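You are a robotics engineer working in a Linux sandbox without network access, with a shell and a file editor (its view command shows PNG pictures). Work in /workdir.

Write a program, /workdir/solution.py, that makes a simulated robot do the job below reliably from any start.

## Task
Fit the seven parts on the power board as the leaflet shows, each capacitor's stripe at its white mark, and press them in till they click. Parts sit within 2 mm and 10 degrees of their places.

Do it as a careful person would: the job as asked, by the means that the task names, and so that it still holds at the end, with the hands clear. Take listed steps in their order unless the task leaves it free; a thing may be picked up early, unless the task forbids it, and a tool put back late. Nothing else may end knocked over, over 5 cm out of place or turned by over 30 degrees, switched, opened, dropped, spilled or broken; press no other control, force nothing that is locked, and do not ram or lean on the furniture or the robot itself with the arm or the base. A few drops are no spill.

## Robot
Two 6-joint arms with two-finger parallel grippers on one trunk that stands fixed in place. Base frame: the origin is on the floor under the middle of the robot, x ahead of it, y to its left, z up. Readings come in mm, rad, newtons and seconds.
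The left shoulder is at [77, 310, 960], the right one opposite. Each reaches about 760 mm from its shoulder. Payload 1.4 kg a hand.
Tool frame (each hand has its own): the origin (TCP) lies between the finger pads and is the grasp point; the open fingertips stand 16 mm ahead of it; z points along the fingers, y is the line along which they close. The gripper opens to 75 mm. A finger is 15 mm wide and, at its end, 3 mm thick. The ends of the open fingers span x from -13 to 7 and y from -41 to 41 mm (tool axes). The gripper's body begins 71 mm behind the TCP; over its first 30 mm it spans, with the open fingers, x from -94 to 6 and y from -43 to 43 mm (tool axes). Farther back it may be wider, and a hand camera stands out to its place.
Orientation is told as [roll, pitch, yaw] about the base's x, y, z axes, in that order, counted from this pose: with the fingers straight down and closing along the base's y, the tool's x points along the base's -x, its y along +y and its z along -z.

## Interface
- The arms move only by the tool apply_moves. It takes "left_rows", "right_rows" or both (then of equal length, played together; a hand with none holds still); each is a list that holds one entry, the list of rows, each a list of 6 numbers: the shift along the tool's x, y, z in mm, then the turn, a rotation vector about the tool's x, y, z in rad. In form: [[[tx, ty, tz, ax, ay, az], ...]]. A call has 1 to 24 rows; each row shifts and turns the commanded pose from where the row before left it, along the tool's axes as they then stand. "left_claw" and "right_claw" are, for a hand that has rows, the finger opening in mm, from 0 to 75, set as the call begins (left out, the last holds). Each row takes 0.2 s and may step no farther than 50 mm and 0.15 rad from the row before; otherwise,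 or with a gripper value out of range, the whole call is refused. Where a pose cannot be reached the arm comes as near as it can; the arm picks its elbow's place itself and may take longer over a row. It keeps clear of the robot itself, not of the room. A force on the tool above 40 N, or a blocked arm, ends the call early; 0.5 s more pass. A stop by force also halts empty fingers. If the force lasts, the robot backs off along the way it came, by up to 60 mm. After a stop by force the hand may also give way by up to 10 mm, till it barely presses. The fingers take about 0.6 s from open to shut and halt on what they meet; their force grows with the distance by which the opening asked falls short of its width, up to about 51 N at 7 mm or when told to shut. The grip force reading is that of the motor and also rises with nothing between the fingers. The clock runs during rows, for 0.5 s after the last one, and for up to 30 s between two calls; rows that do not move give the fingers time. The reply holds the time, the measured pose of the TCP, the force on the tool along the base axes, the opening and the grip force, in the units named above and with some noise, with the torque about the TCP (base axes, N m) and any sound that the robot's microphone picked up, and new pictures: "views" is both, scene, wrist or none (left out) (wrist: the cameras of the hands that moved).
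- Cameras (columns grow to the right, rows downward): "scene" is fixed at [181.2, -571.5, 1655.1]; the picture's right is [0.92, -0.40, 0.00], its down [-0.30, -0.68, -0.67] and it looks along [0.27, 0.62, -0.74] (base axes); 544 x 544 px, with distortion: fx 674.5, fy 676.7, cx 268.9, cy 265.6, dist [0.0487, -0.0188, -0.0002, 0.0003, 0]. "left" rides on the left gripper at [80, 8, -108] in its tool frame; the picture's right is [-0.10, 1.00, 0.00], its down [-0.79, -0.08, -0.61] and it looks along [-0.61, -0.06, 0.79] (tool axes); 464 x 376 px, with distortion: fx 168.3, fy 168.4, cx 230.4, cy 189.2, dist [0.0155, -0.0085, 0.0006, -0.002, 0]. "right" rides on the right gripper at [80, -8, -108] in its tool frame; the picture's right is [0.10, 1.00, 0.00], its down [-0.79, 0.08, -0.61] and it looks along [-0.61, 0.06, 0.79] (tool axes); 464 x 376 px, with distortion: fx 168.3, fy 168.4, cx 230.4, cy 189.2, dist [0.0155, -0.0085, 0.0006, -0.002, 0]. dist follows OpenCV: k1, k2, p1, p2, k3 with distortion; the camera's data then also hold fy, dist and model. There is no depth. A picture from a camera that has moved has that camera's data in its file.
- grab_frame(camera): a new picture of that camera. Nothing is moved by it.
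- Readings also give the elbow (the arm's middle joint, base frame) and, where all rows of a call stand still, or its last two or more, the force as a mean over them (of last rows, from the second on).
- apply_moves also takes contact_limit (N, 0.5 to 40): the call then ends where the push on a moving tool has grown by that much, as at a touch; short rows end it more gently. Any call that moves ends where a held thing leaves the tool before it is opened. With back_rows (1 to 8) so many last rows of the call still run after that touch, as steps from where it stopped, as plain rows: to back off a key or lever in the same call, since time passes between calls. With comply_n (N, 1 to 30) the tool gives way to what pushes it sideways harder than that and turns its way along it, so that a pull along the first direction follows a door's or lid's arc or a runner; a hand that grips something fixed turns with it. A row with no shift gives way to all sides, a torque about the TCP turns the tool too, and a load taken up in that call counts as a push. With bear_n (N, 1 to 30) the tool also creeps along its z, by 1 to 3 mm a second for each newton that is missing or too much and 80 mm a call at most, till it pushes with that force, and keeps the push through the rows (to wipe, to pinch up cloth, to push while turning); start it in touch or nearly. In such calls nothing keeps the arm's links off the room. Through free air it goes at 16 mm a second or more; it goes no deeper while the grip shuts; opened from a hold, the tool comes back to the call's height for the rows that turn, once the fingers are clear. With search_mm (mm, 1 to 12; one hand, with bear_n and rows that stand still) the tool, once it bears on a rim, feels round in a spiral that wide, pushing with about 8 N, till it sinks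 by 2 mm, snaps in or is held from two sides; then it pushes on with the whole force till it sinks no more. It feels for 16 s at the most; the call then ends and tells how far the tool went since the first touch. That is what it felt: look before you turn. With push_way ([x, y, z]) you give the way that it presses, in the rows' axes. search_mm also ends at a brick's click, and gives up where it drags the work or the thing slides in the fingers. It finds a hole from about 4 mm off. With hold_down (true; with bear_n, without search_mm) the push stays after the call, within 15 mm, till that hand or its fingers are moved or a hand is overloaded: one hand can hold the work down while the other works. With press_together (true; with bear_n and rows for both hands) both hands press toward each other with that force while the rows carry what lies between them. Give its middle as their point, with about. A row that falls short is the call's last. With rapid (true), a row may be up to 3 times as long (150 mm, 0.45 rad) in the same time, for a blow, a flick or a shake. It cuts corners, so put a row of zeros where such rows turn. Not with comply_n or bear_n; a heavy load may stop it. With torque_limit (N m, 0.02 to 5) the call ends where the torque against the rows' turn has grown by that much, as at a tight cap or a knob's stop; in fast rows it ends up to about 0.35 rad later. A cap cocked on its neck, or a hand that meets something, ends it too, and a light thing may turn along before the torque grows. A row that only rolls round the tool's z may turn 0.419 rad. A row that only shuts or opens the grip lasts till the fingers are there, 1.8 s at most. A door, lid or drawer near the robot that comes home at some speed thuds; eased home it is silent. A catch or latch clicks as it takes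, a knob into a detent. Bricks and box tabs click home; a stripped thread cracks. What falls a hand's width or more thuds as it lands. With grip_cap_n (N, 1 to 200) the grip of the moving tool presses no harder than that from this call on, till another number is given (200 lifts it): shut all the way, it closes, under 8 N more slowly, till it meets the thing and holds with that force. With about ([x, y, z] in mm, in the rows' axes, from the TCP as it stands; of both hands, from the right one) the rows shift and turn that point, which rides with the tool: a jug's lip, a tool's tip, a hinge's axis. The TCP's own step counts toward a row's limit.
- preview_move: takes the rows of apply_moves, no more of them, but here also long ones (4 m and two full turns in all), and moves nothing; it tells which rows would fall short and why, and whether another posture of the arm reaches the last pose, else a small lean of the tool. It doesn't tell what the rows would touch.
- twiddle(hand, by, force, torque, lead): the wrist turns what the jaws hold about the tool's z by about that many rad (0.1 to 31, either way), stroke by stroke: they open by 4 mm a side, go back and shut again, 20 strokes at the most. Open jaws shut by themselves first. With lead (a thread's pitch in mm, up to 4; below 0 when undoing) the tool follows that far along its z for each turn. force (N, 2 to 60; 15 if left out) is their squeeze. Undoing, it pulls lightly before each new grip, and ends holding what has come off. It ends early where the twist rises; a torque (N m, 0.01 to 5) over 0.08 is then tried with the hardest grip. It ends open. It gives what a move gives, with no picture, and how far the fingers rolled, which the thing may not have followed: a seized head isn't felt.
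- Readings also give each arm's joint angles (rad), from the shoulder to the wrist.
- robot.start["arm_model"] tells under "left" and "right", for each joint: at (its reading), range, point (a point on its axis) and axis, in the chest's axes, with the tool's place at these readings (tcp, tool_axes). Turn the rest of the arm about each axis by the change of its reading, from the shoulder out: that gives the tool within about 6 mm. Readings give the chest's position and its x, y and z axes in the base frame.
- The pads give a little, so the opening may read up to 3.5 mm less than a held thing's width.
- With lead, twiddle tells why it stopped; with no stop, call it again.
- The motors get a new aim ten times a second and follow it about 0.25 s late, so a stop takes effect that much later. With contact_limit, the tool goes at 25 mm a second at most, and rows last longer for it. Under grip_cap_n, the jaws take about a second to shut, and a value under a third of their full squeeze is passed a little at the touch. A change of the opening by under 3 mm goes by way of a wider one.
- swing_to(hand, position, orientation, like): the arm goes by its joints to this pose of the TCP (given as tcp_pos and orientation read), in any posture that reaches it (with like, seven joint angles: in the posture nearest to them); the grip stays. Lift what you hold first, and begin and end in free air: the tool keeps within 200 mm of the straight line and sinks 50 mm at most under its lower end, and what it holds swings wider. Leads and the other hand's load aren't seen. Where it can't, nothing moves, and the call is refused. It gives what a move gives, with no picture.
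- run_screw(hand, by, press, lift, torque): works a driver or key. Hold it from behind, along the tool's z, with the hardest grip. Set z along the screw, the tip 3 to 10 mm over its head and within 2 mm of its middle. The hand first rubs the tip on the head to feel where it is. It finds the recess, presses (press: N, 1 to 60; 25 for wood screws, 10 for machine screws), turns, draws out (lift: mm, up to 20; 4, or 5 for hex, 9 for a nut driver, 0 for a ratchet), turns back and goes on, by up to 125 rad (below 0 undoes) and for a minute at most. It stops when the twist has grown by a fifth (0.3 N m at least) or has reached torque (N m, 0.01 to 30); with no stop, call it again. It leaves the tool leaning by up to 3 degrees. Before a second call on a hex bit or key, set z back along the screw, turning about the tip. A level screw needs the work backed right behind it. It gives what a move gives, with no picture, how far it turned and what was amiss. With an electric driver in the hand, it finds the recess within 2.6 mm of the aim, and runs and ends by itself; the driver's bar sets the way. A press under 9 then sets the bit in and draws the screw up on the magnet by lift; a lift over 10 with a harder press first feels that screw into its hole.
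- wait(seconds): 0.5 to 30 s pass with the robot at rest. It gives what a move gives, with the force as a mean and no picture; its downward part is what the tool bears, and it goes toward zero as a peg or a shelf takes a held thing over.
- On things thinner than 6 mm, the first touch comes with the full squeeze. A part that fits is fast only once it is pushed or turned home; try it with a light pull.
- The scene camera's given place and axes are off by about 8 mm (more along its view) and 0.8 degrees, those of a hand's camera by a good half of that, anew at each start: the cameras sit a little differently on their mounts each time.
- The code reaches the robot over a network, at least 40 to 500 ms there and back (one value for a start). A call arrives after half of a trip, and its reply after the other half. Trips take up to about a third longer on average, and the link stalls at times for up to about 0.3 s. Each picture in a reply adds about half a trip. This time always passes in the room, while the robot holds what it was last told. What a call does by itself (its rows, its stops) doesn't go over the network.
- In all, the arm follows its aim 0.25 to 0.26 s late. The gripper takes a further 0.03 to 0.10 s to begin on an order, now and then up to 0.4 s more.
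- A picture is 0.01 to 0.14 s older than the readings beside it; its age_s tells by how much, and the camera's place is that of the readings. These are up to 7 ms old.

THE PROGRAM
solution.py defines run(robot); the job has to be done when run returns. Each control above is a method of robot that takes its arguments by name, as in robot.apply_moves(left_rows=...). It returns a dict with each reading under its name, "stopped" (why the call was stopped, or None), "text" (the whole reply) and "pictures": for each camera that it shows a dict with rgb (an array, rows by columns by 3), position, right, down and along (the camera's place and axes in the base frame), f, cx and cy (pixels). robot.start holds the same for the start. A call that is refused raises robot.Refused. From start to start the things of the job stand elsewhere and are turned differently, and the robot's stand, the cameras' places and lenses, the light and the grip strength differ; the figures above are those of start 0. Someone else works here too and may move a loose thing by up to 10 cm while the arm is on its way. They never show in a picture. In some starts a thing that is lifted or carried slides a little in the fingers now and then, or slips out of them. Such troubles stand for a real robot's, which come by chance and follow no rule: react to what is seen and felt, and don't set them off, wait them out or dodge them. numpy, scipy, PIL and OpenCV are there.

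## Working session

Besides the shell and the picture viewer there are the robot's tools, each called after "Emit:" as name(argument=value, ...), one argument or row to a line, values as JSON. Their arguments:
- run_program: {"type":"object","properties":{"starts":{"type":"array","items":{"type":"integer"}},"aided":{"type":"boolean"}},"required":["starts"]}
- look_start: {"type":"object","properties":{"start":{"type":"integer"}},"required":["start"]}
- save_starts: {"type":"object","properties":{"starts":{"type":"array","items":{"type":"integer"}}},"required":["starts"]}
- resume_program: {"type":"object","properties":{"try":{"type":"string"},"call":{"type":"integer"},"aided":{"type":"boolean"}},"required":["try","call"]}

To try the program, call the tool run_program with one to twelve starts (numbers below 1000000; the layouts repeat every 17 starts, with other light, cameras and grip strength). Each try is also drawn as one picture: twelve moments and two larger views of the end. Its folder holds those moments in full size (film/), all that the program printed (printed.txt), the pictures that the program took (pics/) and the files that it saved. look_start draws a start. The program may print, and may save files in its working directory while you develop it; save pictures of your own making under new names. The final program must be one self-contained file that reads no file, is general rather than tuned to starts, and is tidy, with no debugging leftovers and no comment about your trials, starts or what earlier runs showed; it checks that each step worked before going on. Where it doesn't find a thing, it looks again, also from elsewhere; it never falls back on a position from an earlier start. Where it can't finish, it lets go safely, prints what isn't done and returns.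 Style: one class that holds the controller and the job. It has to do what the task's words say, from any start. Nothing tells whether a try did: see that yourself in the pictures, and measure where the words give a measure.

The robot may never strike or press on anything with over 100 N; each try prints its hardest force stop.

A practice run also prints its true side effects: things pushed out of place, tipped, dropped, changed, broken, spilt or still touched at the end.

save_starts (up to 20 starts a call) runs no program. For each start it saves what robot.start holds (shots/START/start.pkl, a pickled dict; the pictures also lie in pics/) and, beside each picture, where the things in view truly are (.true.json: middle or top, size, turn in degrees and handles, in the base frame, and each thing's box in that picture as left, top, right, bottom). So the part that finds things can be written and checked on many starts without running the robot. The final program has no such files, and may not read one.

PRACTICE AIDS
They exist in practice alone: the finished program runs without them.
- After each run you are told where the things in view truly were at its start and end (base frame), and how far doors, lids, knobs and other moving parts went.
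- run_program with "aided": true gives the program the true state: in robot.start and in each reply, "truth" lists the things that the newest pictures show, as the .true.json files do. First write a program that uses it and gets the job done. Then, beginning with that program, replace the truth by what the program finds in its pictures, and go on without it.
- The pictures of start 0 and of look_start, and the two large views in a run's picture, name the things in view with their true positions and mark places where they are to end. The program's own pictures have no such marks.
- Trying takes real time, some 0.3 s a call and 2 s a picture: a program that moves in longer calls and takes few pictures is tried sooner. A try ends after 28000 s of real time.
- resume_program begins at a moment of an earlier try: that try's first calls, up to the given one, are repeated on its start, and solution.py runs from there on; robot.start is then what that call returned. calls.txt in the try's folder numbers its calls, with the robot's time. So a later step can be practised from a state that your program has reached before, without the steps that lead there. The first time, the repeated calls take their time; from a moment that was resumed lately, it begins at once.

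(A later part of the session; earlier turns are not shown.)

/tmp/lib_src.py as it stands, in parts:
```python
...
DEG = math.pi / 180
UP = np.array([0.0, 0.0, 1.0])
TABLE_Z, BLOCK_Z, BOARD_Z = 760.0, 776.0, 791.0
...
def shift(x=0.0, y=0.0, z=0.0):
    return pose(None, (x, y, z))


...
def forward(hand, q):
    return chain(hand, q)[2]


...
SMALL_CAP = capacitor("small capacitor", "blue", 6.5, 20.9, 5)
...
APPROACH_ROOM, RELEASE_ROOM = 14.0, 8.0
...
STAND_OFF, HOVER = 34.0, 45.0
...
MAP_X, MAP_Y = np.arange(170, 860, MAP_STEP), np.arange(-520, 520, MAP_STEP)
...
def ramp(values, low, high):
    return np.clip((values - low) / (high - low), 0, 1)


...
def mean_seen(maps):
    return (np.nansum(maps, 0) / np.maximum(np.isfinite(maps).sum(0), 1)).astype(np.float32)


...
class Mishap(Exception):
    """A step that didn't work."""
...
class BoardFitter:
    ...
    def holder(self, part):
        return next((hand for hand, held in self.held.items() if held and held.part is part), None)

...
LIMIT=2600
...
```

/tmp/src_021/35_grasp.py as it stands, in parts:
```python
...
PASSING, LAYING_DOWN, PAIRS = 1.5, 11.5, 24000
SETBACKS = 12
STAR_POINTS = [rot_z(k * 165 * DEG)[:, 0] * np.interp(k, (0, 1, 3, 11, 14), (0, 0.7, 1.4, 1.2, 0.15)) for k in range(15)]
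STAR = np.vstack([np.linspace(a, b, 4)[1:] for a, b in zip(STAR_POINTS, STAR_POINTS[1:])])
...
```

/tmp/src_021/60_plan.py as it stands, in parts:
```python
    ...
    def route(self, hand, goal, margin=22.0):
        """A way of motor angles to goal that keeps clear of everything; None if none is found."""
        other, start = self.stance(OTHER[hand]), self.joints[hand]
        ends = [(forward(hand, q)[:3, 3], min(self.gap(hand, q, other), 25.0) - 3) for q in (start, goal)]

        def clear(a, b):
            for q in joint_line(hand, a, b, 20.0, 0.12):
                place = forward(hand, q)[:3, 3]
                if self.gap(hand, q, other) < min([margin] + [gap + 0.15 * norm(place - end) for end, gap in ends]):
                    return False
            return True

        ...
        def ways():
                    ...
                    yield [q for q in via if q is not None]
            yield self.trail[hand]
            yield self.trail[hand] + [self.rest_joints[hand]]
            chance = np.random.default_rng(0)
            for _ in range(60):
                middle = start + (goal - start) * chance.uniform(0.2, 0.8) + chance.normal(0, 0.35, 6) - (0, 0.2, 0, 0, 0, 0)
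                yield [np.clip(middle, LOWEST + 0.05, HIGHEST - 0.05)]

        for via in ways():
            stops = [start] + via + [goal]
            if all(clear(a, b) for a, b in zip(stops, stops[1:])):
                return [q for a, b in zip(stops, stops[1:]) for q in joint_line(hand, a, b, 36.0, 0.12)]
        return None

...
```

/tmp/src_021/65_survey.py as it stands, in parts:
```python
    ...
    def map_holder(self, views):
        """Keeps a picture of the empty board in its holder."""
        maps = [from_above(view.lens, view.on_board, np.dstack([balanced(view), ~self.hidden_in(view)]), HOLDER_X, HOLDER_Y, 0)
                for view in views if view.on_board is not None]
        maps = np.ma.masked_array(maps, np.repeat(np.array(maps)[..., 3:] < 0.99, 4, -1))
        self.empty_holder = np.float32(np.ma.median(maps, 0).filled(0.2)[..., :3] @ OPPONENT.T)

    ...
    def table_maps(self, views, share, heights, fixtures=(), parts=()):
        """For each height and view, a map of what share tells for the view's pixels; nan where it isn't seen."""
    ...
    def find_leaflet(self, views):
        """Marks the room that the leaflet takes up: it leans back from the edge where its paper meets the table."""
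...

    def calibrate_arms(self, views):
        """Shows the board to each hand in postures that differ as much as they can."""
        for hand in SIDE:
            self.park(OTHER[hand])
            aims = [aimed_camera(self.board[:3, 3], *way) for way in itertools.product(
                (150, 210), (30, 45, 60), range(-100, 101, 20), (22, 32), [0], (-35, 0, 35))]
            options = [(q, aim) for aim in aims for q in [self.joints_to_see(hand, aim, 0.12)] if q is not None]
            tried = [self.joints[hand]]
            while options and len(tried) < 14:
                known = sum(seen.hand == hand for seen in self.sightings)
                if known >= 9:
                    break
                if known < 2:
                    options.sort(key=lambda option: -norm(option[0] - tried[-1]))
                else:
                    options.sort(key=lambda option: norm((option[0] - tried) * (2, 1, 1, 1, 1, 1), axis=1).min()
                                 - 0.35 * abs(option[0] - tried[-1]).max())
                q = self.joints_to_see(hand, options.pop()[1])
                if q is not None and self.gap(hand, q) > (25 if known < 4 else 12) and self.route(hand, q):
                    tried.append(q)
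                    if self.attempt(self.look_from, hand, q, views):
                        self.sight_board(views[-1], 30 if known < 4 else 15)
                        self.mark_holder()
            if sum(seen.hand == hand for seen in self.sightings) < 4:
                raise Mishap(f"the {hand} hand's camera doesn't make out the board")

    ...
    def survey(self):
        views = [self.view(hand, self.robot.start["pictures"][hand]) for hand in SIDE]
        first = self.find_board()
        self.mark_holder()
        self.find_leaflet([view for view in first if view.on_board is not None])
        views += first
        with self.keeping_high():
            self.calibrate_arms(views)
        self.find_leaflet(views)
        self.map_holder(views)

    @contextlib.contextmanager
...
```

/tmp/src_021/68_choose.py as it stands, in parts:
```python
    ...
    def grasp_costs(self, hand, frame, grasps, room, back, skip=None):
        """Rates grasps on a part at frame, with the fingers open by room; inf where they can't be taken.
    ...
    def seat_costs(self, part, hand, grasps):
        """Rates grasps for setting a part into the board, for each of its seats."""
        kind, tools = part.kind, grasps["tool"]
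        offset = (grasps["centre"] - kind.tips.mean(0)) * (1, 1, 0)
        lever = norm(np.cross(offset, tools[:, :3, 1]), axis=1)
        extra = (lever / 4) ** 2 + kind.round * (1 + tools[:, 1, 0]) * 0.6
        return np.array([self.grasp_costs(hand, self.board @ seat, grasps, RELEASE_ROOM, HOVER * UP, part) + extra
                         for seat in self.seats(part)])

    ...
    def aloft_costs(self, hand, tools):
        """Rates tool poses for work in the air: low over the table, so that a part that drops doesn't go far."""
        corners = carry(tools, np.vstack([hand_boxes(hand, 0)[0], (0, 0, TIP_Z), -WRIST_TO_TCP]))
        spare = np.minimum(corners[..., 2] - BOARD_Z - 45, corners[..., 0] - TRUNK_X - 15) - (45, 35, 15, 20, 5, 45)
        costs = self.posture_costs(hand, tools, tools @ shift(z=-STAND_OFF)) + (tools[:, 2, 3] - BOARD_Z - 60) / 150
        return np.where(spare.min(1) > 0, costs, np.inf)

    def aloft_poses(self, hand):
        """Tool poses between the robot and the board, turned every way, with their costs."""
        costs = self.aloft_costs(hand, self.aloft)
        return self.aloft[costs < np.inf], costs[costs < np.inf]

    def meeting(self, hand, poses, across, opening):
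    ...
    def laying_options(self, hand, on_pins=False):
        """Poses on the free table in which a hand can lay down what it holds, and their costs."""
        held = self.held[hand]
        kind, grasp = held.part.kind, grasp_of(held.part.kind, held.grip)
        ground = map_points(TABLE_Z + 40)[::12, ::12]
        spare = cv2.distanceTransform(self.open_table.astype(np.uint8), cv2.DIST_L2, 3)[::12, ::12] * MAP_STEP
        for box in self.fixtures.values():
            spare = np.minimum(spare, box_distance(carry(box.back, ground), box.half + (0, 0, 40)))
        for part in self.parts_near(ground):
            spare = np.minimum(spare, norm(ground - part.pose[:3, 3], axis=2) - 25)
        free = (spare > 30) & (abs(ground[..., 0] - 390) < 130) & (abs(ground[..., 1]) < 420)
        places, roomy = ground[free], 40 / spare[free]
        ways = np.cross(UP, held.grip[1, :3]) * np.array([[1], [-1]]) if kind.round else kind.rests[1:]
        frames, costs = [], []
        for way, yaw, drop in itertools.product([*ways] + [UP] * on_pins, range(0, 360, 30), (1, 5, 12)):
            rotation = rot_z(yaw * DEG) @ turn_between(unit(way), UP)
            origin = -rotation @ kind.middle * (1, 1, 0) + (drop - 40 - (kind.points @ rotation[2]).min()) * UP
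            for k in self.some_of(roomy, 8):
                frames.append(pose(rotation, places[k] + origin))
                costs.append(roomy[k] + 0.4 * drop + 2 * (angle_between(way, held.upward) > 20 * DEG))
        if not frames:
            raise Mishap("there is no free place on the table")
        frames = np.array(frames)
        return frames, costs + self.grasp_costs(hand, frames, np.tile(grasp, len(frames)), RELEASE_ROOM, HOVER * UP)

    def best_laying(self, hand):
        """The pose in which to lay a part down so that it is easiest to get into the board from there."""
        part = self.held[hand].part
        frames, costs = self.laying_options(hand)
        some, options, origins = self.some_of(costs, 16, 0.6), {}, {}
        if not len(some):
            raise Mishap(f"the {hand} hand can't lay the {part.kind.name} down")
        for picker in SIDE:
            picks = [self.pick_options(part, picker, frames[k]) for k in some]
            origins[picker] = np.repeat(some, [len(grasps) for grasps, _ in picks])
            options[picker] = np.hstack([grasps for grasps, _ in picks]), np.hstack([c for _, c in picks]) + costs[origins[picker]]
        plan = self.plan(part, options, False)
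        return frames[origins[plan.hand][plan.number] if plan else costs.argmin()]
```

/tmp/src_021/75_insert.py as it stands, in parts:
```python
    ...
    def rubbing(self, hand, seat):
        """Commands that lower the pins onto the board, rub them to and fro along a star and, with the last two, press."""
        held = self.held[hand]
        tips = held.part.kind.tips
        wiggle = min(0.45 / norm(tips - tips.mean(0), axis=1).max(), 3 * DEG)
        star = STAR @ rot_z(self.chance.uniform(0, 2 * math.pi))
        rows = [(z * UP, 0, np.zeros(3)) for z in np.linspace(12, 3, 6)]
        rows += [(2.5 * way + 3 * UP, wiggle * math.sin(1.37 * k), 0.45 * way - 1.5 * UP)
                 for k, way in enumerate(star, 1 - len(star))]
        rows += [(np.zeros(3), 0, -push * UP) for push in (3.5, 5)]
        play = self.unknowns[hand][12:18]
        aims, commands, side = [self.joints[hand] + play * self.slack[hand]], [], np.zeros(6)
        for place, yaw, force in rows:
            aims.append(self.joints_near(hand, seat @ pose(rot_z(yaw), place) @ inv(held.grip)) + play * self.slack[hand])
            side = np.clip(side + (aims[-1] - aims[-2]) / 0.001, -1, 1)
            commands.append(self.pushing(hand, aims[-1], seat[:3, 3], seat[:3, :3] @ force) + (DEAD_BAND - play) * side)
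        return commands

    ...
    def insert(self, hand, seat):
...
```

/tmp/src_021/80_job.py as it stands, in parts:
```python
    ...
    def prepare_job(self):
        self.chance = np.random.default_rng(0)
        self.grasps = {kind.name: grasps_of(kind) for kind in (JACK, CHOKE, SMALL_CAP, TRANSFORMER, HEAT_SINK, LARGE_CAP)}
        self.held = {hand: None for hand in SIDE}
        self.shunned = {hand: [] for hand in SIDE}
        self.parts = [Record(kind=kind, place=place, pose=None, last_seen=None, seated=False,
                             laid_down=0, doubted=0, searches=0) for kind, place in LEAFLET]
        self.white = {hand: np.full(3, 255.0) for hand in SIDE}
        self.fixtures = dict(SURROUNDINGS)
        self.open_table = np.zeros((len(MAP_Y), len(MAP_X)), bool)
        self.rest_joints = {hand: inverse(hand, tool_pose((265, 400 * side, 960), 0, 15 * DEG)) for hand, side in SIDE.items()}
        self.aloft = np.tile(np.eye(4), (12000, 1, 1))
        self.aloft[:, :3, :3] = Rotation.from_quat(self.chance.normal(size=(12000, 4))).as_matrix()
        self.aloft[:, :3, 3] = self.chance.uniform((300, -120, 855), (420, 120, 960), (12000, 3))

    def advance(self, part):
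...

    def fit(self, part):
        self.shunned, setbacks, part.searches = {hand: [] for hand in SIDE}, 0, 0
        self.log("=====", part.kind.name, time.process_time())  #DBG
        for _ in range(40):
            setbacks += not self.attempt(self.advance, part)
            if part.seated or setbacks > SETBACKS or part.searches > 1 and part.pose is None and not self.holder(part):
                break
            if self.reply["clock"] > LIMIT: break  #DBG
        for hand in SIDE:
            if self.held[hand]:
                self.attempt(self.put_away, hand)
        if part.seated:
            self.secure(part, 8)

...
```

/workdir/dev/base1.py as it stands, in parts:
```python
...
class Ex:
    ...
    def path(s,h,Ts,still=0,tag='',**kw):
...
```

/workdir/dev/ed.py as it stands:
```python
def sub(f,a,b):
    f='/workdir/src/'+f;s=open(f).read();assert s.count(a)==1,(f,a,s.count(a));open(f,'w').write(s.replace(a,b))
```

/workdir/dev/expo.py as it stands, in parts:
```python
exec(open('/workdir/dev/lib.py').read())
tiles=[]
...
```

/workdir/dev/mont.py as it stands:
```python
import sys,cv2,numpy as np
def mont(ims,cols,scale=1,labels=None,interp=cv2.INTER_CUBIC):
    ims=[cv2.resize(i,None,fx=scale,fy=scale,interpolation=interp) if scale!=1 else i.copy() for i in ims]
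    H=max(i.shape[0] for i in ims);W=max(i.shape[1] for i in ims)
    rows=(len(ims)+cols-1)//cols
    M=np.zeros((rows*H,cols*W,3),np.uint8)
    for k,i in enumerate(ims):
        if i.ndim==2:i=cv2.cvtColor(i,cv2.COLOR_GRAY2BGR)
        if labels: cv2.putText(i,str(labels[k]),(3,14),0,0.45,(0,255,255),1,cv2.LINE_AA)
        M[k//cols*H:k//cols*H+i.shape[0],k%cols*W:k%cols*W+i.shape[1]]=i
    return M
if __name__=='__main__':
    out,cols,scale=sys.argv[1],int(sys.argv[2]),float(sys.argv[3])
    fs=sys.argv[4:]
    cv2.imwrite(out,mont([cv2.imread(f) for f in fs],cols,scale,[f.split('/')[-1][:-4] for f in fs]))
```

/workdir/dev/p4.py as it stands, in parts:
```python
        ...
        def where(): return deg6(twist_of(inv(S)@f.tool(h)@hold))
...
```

View /tmp/a.png

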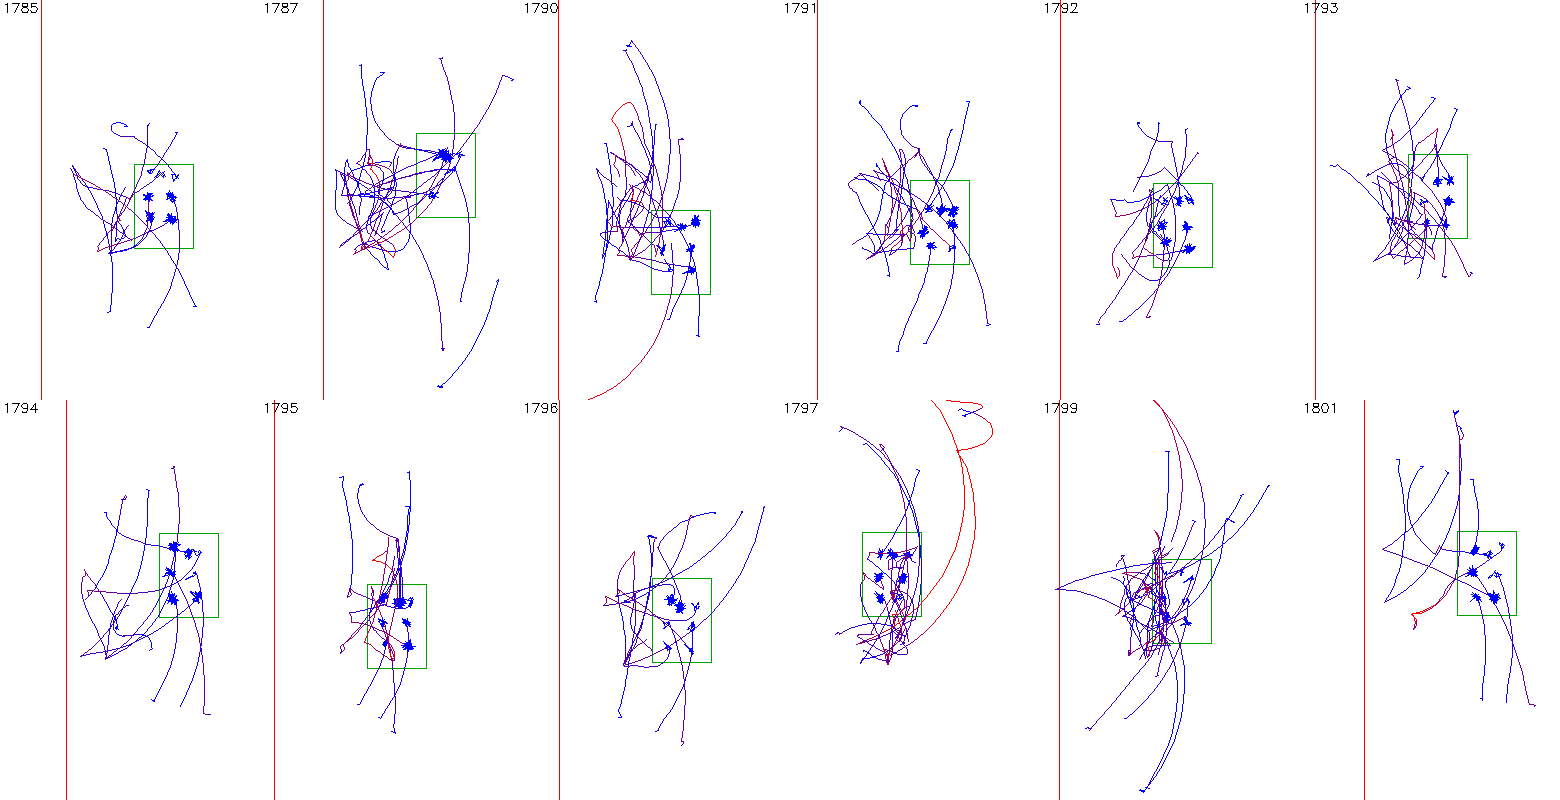

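```bash
cd /workdir; cat > /tmp/e.py <<'E'
import sys;sys.path.insert(0,'/workdir/dev')
from ed import sub
sub('65_survey.py','''    def calibrate_arms(self, views):''','''    def find_edge(self, views):
        """Finds the table's near edge."""
        teal = mean_seen(self.table_maps(views, teal_share, [TABLE_Z])[0])
        self.edge = min(MAP_X[np.argmax(np.median(teal[abs(MAP_Y) < 250], 0) > 0.5)], self.board[0, 3] - 200)
        self.log("edge", self.edge, self.board[0, 3])  #DBG

    def calibrate_arms(self, views):''')
sub('65_survey.py','''        self.find_leaflet(views)
        self.map_holder(views)''','''        self.find_leaflet(views)
        self.find_edge(views)
        self.map_holder(views)''')
sub('80_job.py','''        self.aloft[:, :3, 3] = self.chance.uniform((300, -120, 855), (420, 120, 960), (12000, 3))
''','''        self.aloft[:, :3, 3] = self.chance.uniform((125, -120, 855), (245, 120, 960), (12000, 3))
''')
sub('80_job.py','''        self.open_table = np.zeros((len(MAP_Y), len(MAP_X)), bool)
''','''        self.open_table, self.edge = np.zeros((len(MAP_Y), len(MAP_X)), bool), MAP_X[0]
''')
sub('68_choose.py','''        """Rates tool poses for work in the air: low over the table, so that a part that drops doesn't go far."""''',
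'''        """Rates tool poses for work in the air: low and far from the table's edge, so that a part that drops isn't lost."""''')
sub('68_choose.py','''        return np.where(spare.min(1) > 0, costs, np.inf)
''','''        return np.where(spare.min(1) > 0, costs + 0.5 * ramp(tools[:, 0, 3] - self.edge, 180, 120), np.inf)
''')
sub('68_choose.py','''        """Tool poses between the robot and the board, turned every way, with their costs."""
        costs = self.aloft_costs(hand, self.aloft)
        return self.aloft[costs < np.inf], costs[costs < np.inf]
''','''        """Tool poses between the table's edge and the board, turned every way, with their costs."""
        tools = shift(self.edge) @ self.aloft
        costs = self.aloft_costs(hand, tools)
        return tools[costs < np.inf], costs[costs < np.inf]
''')
sub('68_choose.py','''        free = (spare > 30) & (abs(ground[..., 0] - 390) < 130) & (abs(ground[..., 1]) < 420)
        places, roomy = ground[free], 40 / spare[free]
''','''        free = (spare > 30) & (abs(ground[..., 0] - 390) < 130) & (abs(ground[..., 1]) < 420)
        places = ground[free]
        roomy = 40 / spare[free] + 4 * ramp(places[:, 0] - self.edge, 130, 40) + 2 * ramp(abs(places[:, 1]), 250, 420)
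''')
sub('68_choose.py','''        if not len(some):
            raise Mishap(f"the {hand} hand can't lay''','''        if not len(some):
            part.laid_down += 2
            raise Mishap(f"the {hand} hand can't lay''')
sub('68_choose.py','''        return np.array([self.grasp_costs(hand, self.board @ seat, grasps, RELEASE_ROOM, HOVER * UP, part) + extra
''','''        hover = HOVER if len(grasps) > 1 else HOVER / 2
        return np.array([self.grasp_costs(hand, self.board @ seat, grasps, RELEASE_ROOM, hover * UP, part) + extra
''')
sub('75_insert.py','''        wiggle = min(0.45 / norm(tips - tips.mean(0), axis=1).max(), 3 * DEG)
''','''        wiggle = min(0.45 / norm(tips - tips.mean(0), axis=1).max(), (1 if held.part.kind is SMALL_CAP else 3) * DEG)
''')
sub('60_plan.py','''        for via in ways():
            stops = [start] + via + [goal]
''','''        def risk(via):
            stops = [start] + via + [goal]
            x, _, z = np.transpose([forward(hand, q)[:3, 3] for a, b in zip(stops, stops[1:])
                                    for q in np.linspace(a, b, 2 + int(abs(b - a).max() / 0.2))[1:]])
            return np.exp(np.maximum(z - 860, 0) / 120 + np.maximum(self.edge + 150 - x, 0) / 50).sum() * (1.5 if via else 1)

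        for via in sorted(ways(), key=risk) if self.held[hand] else ways():
            stops = [start] + via + [goal]
''')
sub('60_plan.py','''        """A way of motor angles to goal that keeps clear of everything; None if none is found."""''',
'''        """A way of motor angles to goal that keeps clear of everything; None if none is found.

        A part is carried as low and as far from the table's edge as it can be."""''')
E
python3 /tmp/e.py; cat dev/sim.py | head -120
```

```text
"""a kinematic stand-in for the robot, with pictures"""
import sys,os,pickle,json,glob,time; sys.path.insert(0,'/workdir')
from solution import *
import solution as S
COL=dict(table=(.1,.42,.47),board=(.25,.5,.3),holder=(.22,.22,.24),paper=(.78,.77,.72),wall=(.5,.55,.62),hand=(.15,.15,.16))
class Fake:
    class Refused(Exception): pass
    def __init__(s,st,slips=()):
        L=st%17;s.r=np.random.default_rng(st);s.base=pickle.load(open(f'/workdir/shots/{L}/start.pkl','rb'))
        parts,fx,s.board,_=pickle.load(open(f'/tmp/fit{L}.pkl','rb'));s.fx=fx
        K={k.name:k for k,_ in LEAFLET};s.parts=[Record(kind=K[n],pose=p.copy(),by={},snapped=False) for n,p,*_ in parts]
        s.u={h:USUAL+SPREAD*s.r.normal(size=30)*np.r_[[.7]*6,[.3]*12,[.7]*12] for h in SIDE}
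        s.cmd={h:pose(Rotation.from_euler('xyz',s.base[h+'_orientation']).as_matrix()@DOWN,s.base[h+'_tcp_pos']) for h in SIDE}
        s.mount={h:inv(s.cmd[h])@camera_pose(s.base['pictures'][h]) for h in SIDE}
        s.q={h:inverse(h,s.cmd[h]) for h in SIDE};s.sl={h:np.zeros(6) for h in SIDE};s.open={h:75. for h in SIDE};s.claw=dict(s.open)
        s.lens={h:make_lens(s.base['pictures'][h]) for h in SIDE};s.clock=0;s.n=s.pics=0;s.heard=[];s.notes=[];s.cpu=0;s.last=time.process_time();s.worst={}
        s.start=s.rep(list(SIDE));s.slips=dict(slips)
    def exact(s): return [(p.kind,p.pose) for p in s.parts]
    def tool(s,h): return true_pose(h,s.u[h],s.q[h],s.sl[h])
    def render(s,h):
        s.pics+=1;lens=s.lens[h];cam=s.tool(h)@s.mount[h]@twist(s.u[h][24:]);rays=lens.rays
        img=np.empty(rays.shape[:2]+(3,),np.float32);img[:]=COL['wall'];x,y,D=on_plane(rays,cam,TABLE_Z)
        t=(x>170)&(x<900)&(abs(y)<600)&(D<2000);D=np.where(t,D,np.inf);img[t]=COL['table']
        def put(solids,fr,col):
            d,l=cast(solids,rays,inv(fr)@cam);m=d<D;D[m]=d[m];img[m]=np.outer(np.array([.6,.7,1])[l[m]%FACES],col)
        for n,b in s.fx.items():
            if n=='leaflet': put([slab('',(-72,-70),(-210,210),(-150,140))],b.pose,np.array(COL['paper'])/.6)
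            else: put([slab('',*np.c_[-b.half,b.half-(0,0,.3*(n=='holder'))])],b.pose,MATERIALS['pink'][0] if 'block' in n else COL['holder'])
        u,v,d=on_plane(fine_rays(lens,(0,0,*lens.size),2),inv(s.board)@cam)
        pr=cv2.resize(cv2.remap(PRINT,(u+70)*8-.5,(v+50)*8-.5,cv2.INTER_LINEAR),lens.size,interpolation=cv2.INTER_AREA)
        u,v,d=on_plane(rays,inv(s.board)@cam);m=(abs(u)<67)&(abs(v)<43)&(d<D)&(d>0);D[m]=d[m];img[m]=COL['board']+pr[m][:,None]*(np.array([.85,.85,.85])-COL['board'])
        for g in SIDE:
            loc=inv(s.tool(g))@cam;d=finger_depth(rays,loc,s.open[g],0)
            d=np.minimum(d,cast([slab('',*np.c_[m_-h_,m_+h_]) for m_,h_ in list(zip(*hand_boxes(g,s.open[g])))[:2 if g==h else 4]],rays,loc)[0]);m=(d<D)&(d>0);D[m]=d[m];img[m]=COL['hand']
        for p in sorted(s.parts,key=lambda p:-norm(p.pose[:3,3]-cam[:3,3])):
            px=project(lens,cam,carry(p.pose,p.kind.points))
            if px.min()<-900: continue
            l,t=np.maximum(px.min(0).astype(int)-2,0);r,b=np.minimum(px.max(0).astype(int)+3,lens.size)
            if r-l<2 or b-t<2: continue
            d,lab=cast(p.kind.solids,fine_rays(lens,(l,t,r,b),3),inv(p.pose)@cam);up=lambda a:np.repeat(np.repeat(a,3,0),3,1)
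            m=d<up(D[t:b,l:r]);big=up(img[t:b,l:r]);cols=np.array([c for c,_,_ in MATERIALS.values()])[p.kind.materials]*(.8+.12*(np.arange(len(p.kind.materials))%3))[:,None]
            big[m]=cols[lab[m]];img[t:b,l:r]=cv2.resize(big,(r-l,b-t),interpolation=cv2.INTER_AREA)
        img=blur(img,.75)+s.r.normal(0,.008,img.shape);nom=forward(h,s.q[h])@s.mount[h]
        return dict(s.base['pictures'][h],rgb=np.clip(img*255,0,255).astype(np.uint8),position=nom[:3,3],right=nom[:3,0],down=nom[:3,1],along=nom[:3,2])
    def rep(s,views=(),text=''):
        r={k:v for k,v in s.base.items() if k!='pictures'};s.n+=1;s.clock+=.8;r['clock']=s.clock;r['stopped']=None
        r['text']=text+''.join('\nheard: '+x for x in s.heard);s.heard=[];r['pictures']={h:s.render(h) for h in views}
        for h,g in SIDE.items():
            q=s.q[h];T=forward(h,q);r[h+'_tcp_pos']=T[:3,3].tolist();r[h+'_orientation']=Rotation.from_matrix(T[:3,:3]@DOWN).as_euler('xyz').tolist()
            r[h+'_joint angles']=[-g*q[0],q[1],0,q[2],q[3],np.pi/2+g*q[4],g*q[5]];r[h+'_grip_width']=s.open[h]
        s.last=time.process_time();return r
    def note(s,*a): s.notes.append((round(s.clock),)+a)
    def hit(s,what,gap):
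        if gap<-.5 and gap<s.worst.get((what,s.clock//15),0)-.7: s.worst[what,s.clock//15]=gap;s.note('HIT',what,round(gap,1))
    def fingers(s,h):
        T=s.tool(h);held=[p for p in s.parts if h in p.by]
        if held:
            p=held[0]
            if s.claw[h]>s.open[h]+1:
                del p.by[h];s.open[h]=s.claw[h]
                if p.snapped and p.kind.name[:4] in os.environ.get('POP',''): s.heard.append('pop')
                if not p.by and not p.snapped:
                    lean,hs=resting(p.kind,p.pose);c=carry(p.pose,p.kind.middle);s.note('DROP',p.kind.name,round(c[2]-hs[0]),np.rint(c).tolist())
                    p.pose=nudged(p.kind,p.pose,np.r_[0,0,hs[0]-c[2],-lean])
            return
        for p in s.parts:
            G=inv(T)@p.pose
            if norm(carry(G,p.kind.middle))<45 and not p.snapped:
                if p.kind.round:
                    w=G[1,:3];a=math.atan2(w[1],w[0]);G0=G@pose(rot_z(a))
                else: a=0;G0=G
                g=grasp_of(p.kind,G0)
                if g['area']>4 and s.claw[h]<g['width'] and abs(carry(G0,g['centre'])[1])<s.open[h]/2 and s.open[h]>g['width']:
                    C=centred(p.kind,G0)@pose(rot_z(-a));s.note('grip',h,p.kind.name,np.round(deg6(apart(p.kind,C,G)),1).tolist(),round(float(g['area'])))
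                    p.by[h]=C;s.open[h]=float(g['width'])-.9;return
        s.open[h]=s.claw[h]
    def step(s,h):
        q=solve(h,s.cmd[h])
        if leeway(q)<-.003: s.short=True;s.note('short',h,np.round(q,2).tolist());return
        m=np.clip(s.q[h],q-DEAD_BAND,q+DEAD_BAND)
        for p in s.parts:
            if h in p.by:
                loc=inv(s.board)@true_pose(h,s.u[h],m,s.sl[h])@p.by[h]
                if loc[2,3]<-3 and (abs(loc[:2,3])<(90,70)).all(): return
        s.sl[h]=np.clip(s.sl[h]+(m-s.q[h])/PLAY,-1,1);s.q[h]=m;T=s.tool(h)
        for p in s.parts:
            if h==next(iter(p.by),None) and not p.snapped:
                p.pose=T@p.by[h];loc=inv(s.board)@p.pose;tips=carry(loc,p.kind.tips)
                if tips[:,2].min()<0 and (abs(tips[0,:2])<(70,45)).all():
                    for k,pl in LEAFLET:
                        for sp in (0,math.pi)[:1+k.half_turn] if k is p.kind else ():
                            seat=shift(*pl)@pose(rot_z(sp));e=norm((tips-carry(seat,k.tips))[:,:2],axis=1).max()
                            if e<.9 and not p.snapped: p.snapped=True;p.pose=s.board@seat;s.heard.append('snap');s.note('snap',k.name,pl)
            elif h not in p.by and norm(p.pose[:3,3]-T[:3,3])<250:
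                s.hit(h+' '+p.kind.name,hand_distance(carry(inv(T)@p.pose,p.kind.points[len(p.kind.tips):]),h,round(s.open[h])).min())
        P=carry(T,hand_points(h,round(s.open[h])));s.hit(h+' table',P[:,2].min()-TABLE_Z)
        for n,b in s.fx.items(): s.hit(h+' '+n,box_distance(carry(b.back,P),b.half).min())
        o=OTHER[h];s.hit('hands',hand_distance(carry(inv(s.tool(o)),P),o,round(s.open[o])).min())
    def trouble(s):
        for p in s.parts:
            if len(p.by)==1 and not p.snapped:
                h=next(iter(p.by));how=s.slips.get(p.kind.name[:4]);c=carry(p.pose,p.kind.middle);loc=carry(inv(s.board),c)
                if how and c[2]>815 and (how=='any' or (abs(loc[:2])<(70,45)).all()):
                    del s.slips[p.kind.name[:4]];del p.by[h];s.open[h]=0.
                    for _ in range(200):
                        way=p.kind.rests[s.r.integers(1,len(p.kind.rests))];R=rot_z(s.r.uniform(0,7))@turn_between(way,UP)
                        at=c*(1,1,0)+s.r.normal(0,25,3)*(1,1,0);loc=carry(inv(s.board),at);floor=TABLE_Z
                        d=box_distance(loc[:2],np.array([84,59]));db=min(box_distance(carry(b.back,at)[:2],b.half[:2]) for n,b in s.fx.items() if 'block' in n)
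                        if -22<d<22 or -15<db<22 or any(norm((o.pose[:3,3]-at)[:2])<o.kind.radius+p.kind.radius for o in s.parts if o is not p): continue
                        floor=BOARD_Z if d<0 else BLOCK_Z if db<0 else TABLE_Z
                        p.pose=pose(R,at-R@p.kind.middle*(1,1,0)+(floor-(p.kind.points@R[2]).min())*UP);break
                    s.note('SLIP',p.kind.name,np.rint(at).tolist(),floor)
    def think(s): d=min(time.process_time()-s.last,30);s.cpu+=d;s.clock+=d
    def apply_moves(s,views=None,**k):
        s.think();H=[h for h in SIDE if h+'_rows' in k];s.short=False;n={len(k[h+'_rows'][0]) for h in H};assert len(n)==1 and 1<=max(n)<=24,n
        for h in H: assert 0<=k[h+'_claw']<=75;s.claw[h]=k[h+'_claw'];s.fingers(h)
        for i in range(max(n)):
            s.clock+=.2
            for h in H:
                w=k[h+'_rows'][0][i];assert norm(w[:3])<=50 and norm(w[3:])<=.15,w
```

```bash
cd /workdir; cat > /tmp/e.py <<'E'
import sys;sys.path.insert(0,'/workdir/dev')
from ed import sub
sub('35_grasp.py','''SETBACKS = 12
''','''SETBACKS, WORKING_TIME = 12, 2700.0
''')
sub('80_job.py','''            if part.seated or setbacks > SETBACKS or part.searches > 1 and part.pose is None and not self.holder(part):
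                break
            if self.reply["clock"] > LIMIT: break  #DBG
''','''            lost = part.searches > 1 and part.pose is None and part.last_seen is None and not self.holder(part)
            if part.seated or lost or setbacks > SETBACKS or self.overdue():
                break
''')
sub('80_job.py','''                if self.reply["clock"] > LIMIT: break  #DBG
                if not (part.seated or any(self.held.values())):
''','''                if not (part.seated or any(self.held.values()) or self.overdue()):
''')
sub('80_job.py','''    def fit(self, part):
''','''    def overdue(self):
        return self.reply["clock"] - self.robot.start["clock"] > WORKING_TIME

    def fit(self, part):
        """Works on a part till it sits in the board or there is no hope of that, and leaves the hands empty."""
''')
E
python3 /tmp/e.py; python3 dev/build.py dev dev/p9.py; cat dev/p9.py; (OMP_NUM_THREADS=1 timeout 550 python3 dev/sim.py 9 16 > /tmp/s1.txt 2>&1 &  OMP_NUM_THREADS=1 SLIPS="smal:any" timeout 550 python3 dev/sim.py 5 > /tmp/s2.txt 2>&1; wait); cut -c1-200 /tmp/s1.txt /tmp/s2.txt | grep -v "'grip'"; grep -h "edge\|!!" /tmp/f/start{9,16,5}/out.txt
```

```text
2755 lines

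def run(robot):
    watchdog(4200)
    f=BoardFitter(Tape(robot))
    try: f.run()
    except Exception:
        import traceback; f.log(traceback.format_exc()); print(traceback.format_exc()[-400:])
    import resource; f.log('END',time.process_time(),f.robot.n,resource.getrusage(0).ru_maxrss//1024,'MB')
All seven parts sit in the board.
9 225 calls 85 pics clock 653 cpu 50 snapped 7 [(229, 'DROP', 'barrel jack', 1, [361.0, -64.0, 767.0])]
All seven parts sit in the board.
16 211 calls 72 pics clock 586 cpu 48 snapped 7 [(446, 'HIT', 'left table', np.float64(-26.8)), (446, 'HIT', 'left holder', np.float64(-10.8)), (463, 'HIT', 'left ring choke', np.float64(-4.9)), (463,
Setback: the small capacitor slipped out of the right hand.
All seven parts sit in the board.
5 279 calls 118 pics clock 848 cpu 80 snapped 7 [(220, 'DROP', 'barrel jack', 4, [409.0, -40.0, 774.0]), (287, 'HIT', 'left holder', np.float64(-1.7)), (370, 'HIT', 'right ring choke', np.float64(-0.8
73 edge 170.00 529.59
80 edge 170.00 524.72
77 edge 170.00 471.96
392 !!! the small capacitor slipped out of the right hand
```

```bash
cd /workdir; sed -i 's/t=(x>170)&/t=(x>s.board[0,3]-245)\&/' dev/sim.py; (OMP_NUM_THREADS=1 timeout 550 python3 dev/sim.py 9 16 0 > /tmp/s1.txt 2>&1 &  OMP_NUM_THREADS=1 SLIPS="smal:any" timeout 550 python3 dev/sim.py 5 6 > /tmp/s2.txt 2>&1; wait); cat /tmp/s1.txt /tmp/s2.txt | sed 's/np.float64//g' | cut -c1-700; grep -h "edge\|!!" /tmp/f/start{9,16,0,5,6}/out.txt; grep -h "CYCLE" /tmp/f/start16/out.txt | cut -c1-40; python3 - <<'E'
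exec(open('/workdir/dev/lib.py').read())
for p in sorted(glob.glob('/tmp/teal_*.pkl')):
    teal,b=pickle.load(open(p,'rb'));teal=mean_seen(teal);print(p[-8:-4],MAP_X[np.argmax(np.median(teal[abs(MAP_Y) < 250], 0) > 0.5)]-round(b[0,3]),end='; ')
E
```

```text
All seven parts sit in the board.
9 225 calls 85 pics clock 663 cpu 52 snapped 7 [(250, 'DROP', 'barrel jack', 1, [409.0, -17.0, 767.0])]
Setback: the heat sink doesn't go into its holes.
All seven parts sit in the board.
16 223 calls 76 pics clock 624 cpu 49 snapped 7 [(444, 'HIT', 'left table', (-25.2)), (444, 'HIT', 'left holder', (-9.6)), (461, 'HIT', 'left table', (-27.7)), (461, 'HIT', 'left holder', (-11.9)), (494, 'HIT', 'left ring choke', (-4.2)), (494, 'HIT', 'left table', (-27.4)), (494, 'HIT', 'left holder', (-11.5)), (528, 'HIT', 'left ring choke', (-4.0)), (528, 'HIT', 'left table', (-27.4)), (528, 'HIT', 'left holder', (-11.6))]
All seven parts sit in the board.
0 218 calls 87 pics clock 640 cpu 59 snapped 7 []
Setback: the small capacitor slipped out of the right hand.
All seven parts sit in the board.
5 286 calls 114 pics clock 872 cpu 81 snapped 7 [(224, 'DROP', 'barrel jack', 4, [361.0, 80.0, 774.0]), (433, 'SLIP', 'small capacitor', [333.0, -143.0, 0.0], 776.0), (681, 'HIT', 'left small capacitor', (-1.8)), (802, 'HIT', 'right table', (-14.2)), (802, 'HIT', 'right holder', (-6.8))]
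Setback: the small capacitor slipped out of the left hand.
All seven parts sit in the board.
6 253 calls 100 pics clock 754 cpu 73 snapped 7 [(288, 'SLIP', 'small capacitor', [462.0, 49.0, 0.0], 791.0), (537, 'HIT', 'right small capacitor', (-0.9)), (625, 'HIT', 'right heat sink', (-1.0))]
74 edge 282.00 529.59
80 edge 278.00 524.72
530 !!! the heat sink doesn't go into its holes
79 edge 228.00 476.84
78 edge 224.00 471.96
434 !!! the small capacitor slipped out of the right hand
75 edge 222.00 470.18
288 !!! the small capacitor slipped out of the left hand
190 CYCLE barrel jack 0 [-0. -0.  0.] [0
223 CYCLE ring choke 0 [-0.  0.  0.] [0.
239 CYCLE ring choke 1 [-0. -0.  0.] [1.
254 CYCLE ring choke 2 [-0.1   0.27  0. 
312 CYCLE small capacitor 0 [ 0. -0.  0.
364 CYCLE small capacitor 0 [0. 0. 0.] [
399 CYCLE transformer 0 [-0.  0.  0.] [0
428 CYCLE heat sink 0 [ 0. -0.  0.] [0. 
445 CYCLE heat sink 1 [-0. -0.  0.] [-4.
462 CYCLE heat sink 2 [-0.33 -0.11  0.  
478 CYCLE heat sink 3 [0.49 0.56 0.  ] [
495 CYCLE heat sink 4 [ 0.86 -0.08  0.  
512 CYCLE heat sink 5 [1.34 0.8  0.  ] [
555 CYCLE heat sink 0 [0. 0. 0.] [0. 0. 
609 CYCLE large capacitor 0 [0. 0. 0.] [
1785 -242.0; 1787 -242.0; 1790 -244.0; 1791 -243.0; 1792 -241.0; 1793 -241.0; 1794 -242.0; 1795 -240.0; 1796 -244.0; 1797 -204.0; 1799 -241.0; 1801 -242.0; 
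```

```bash
cd /workdir; rm -rf /tmp/src_022; cp -r src /tmp/src_022; df -h /workdir | tail -1
```

```text
/dev/vda        252G  8.1G   74G  10% /
```

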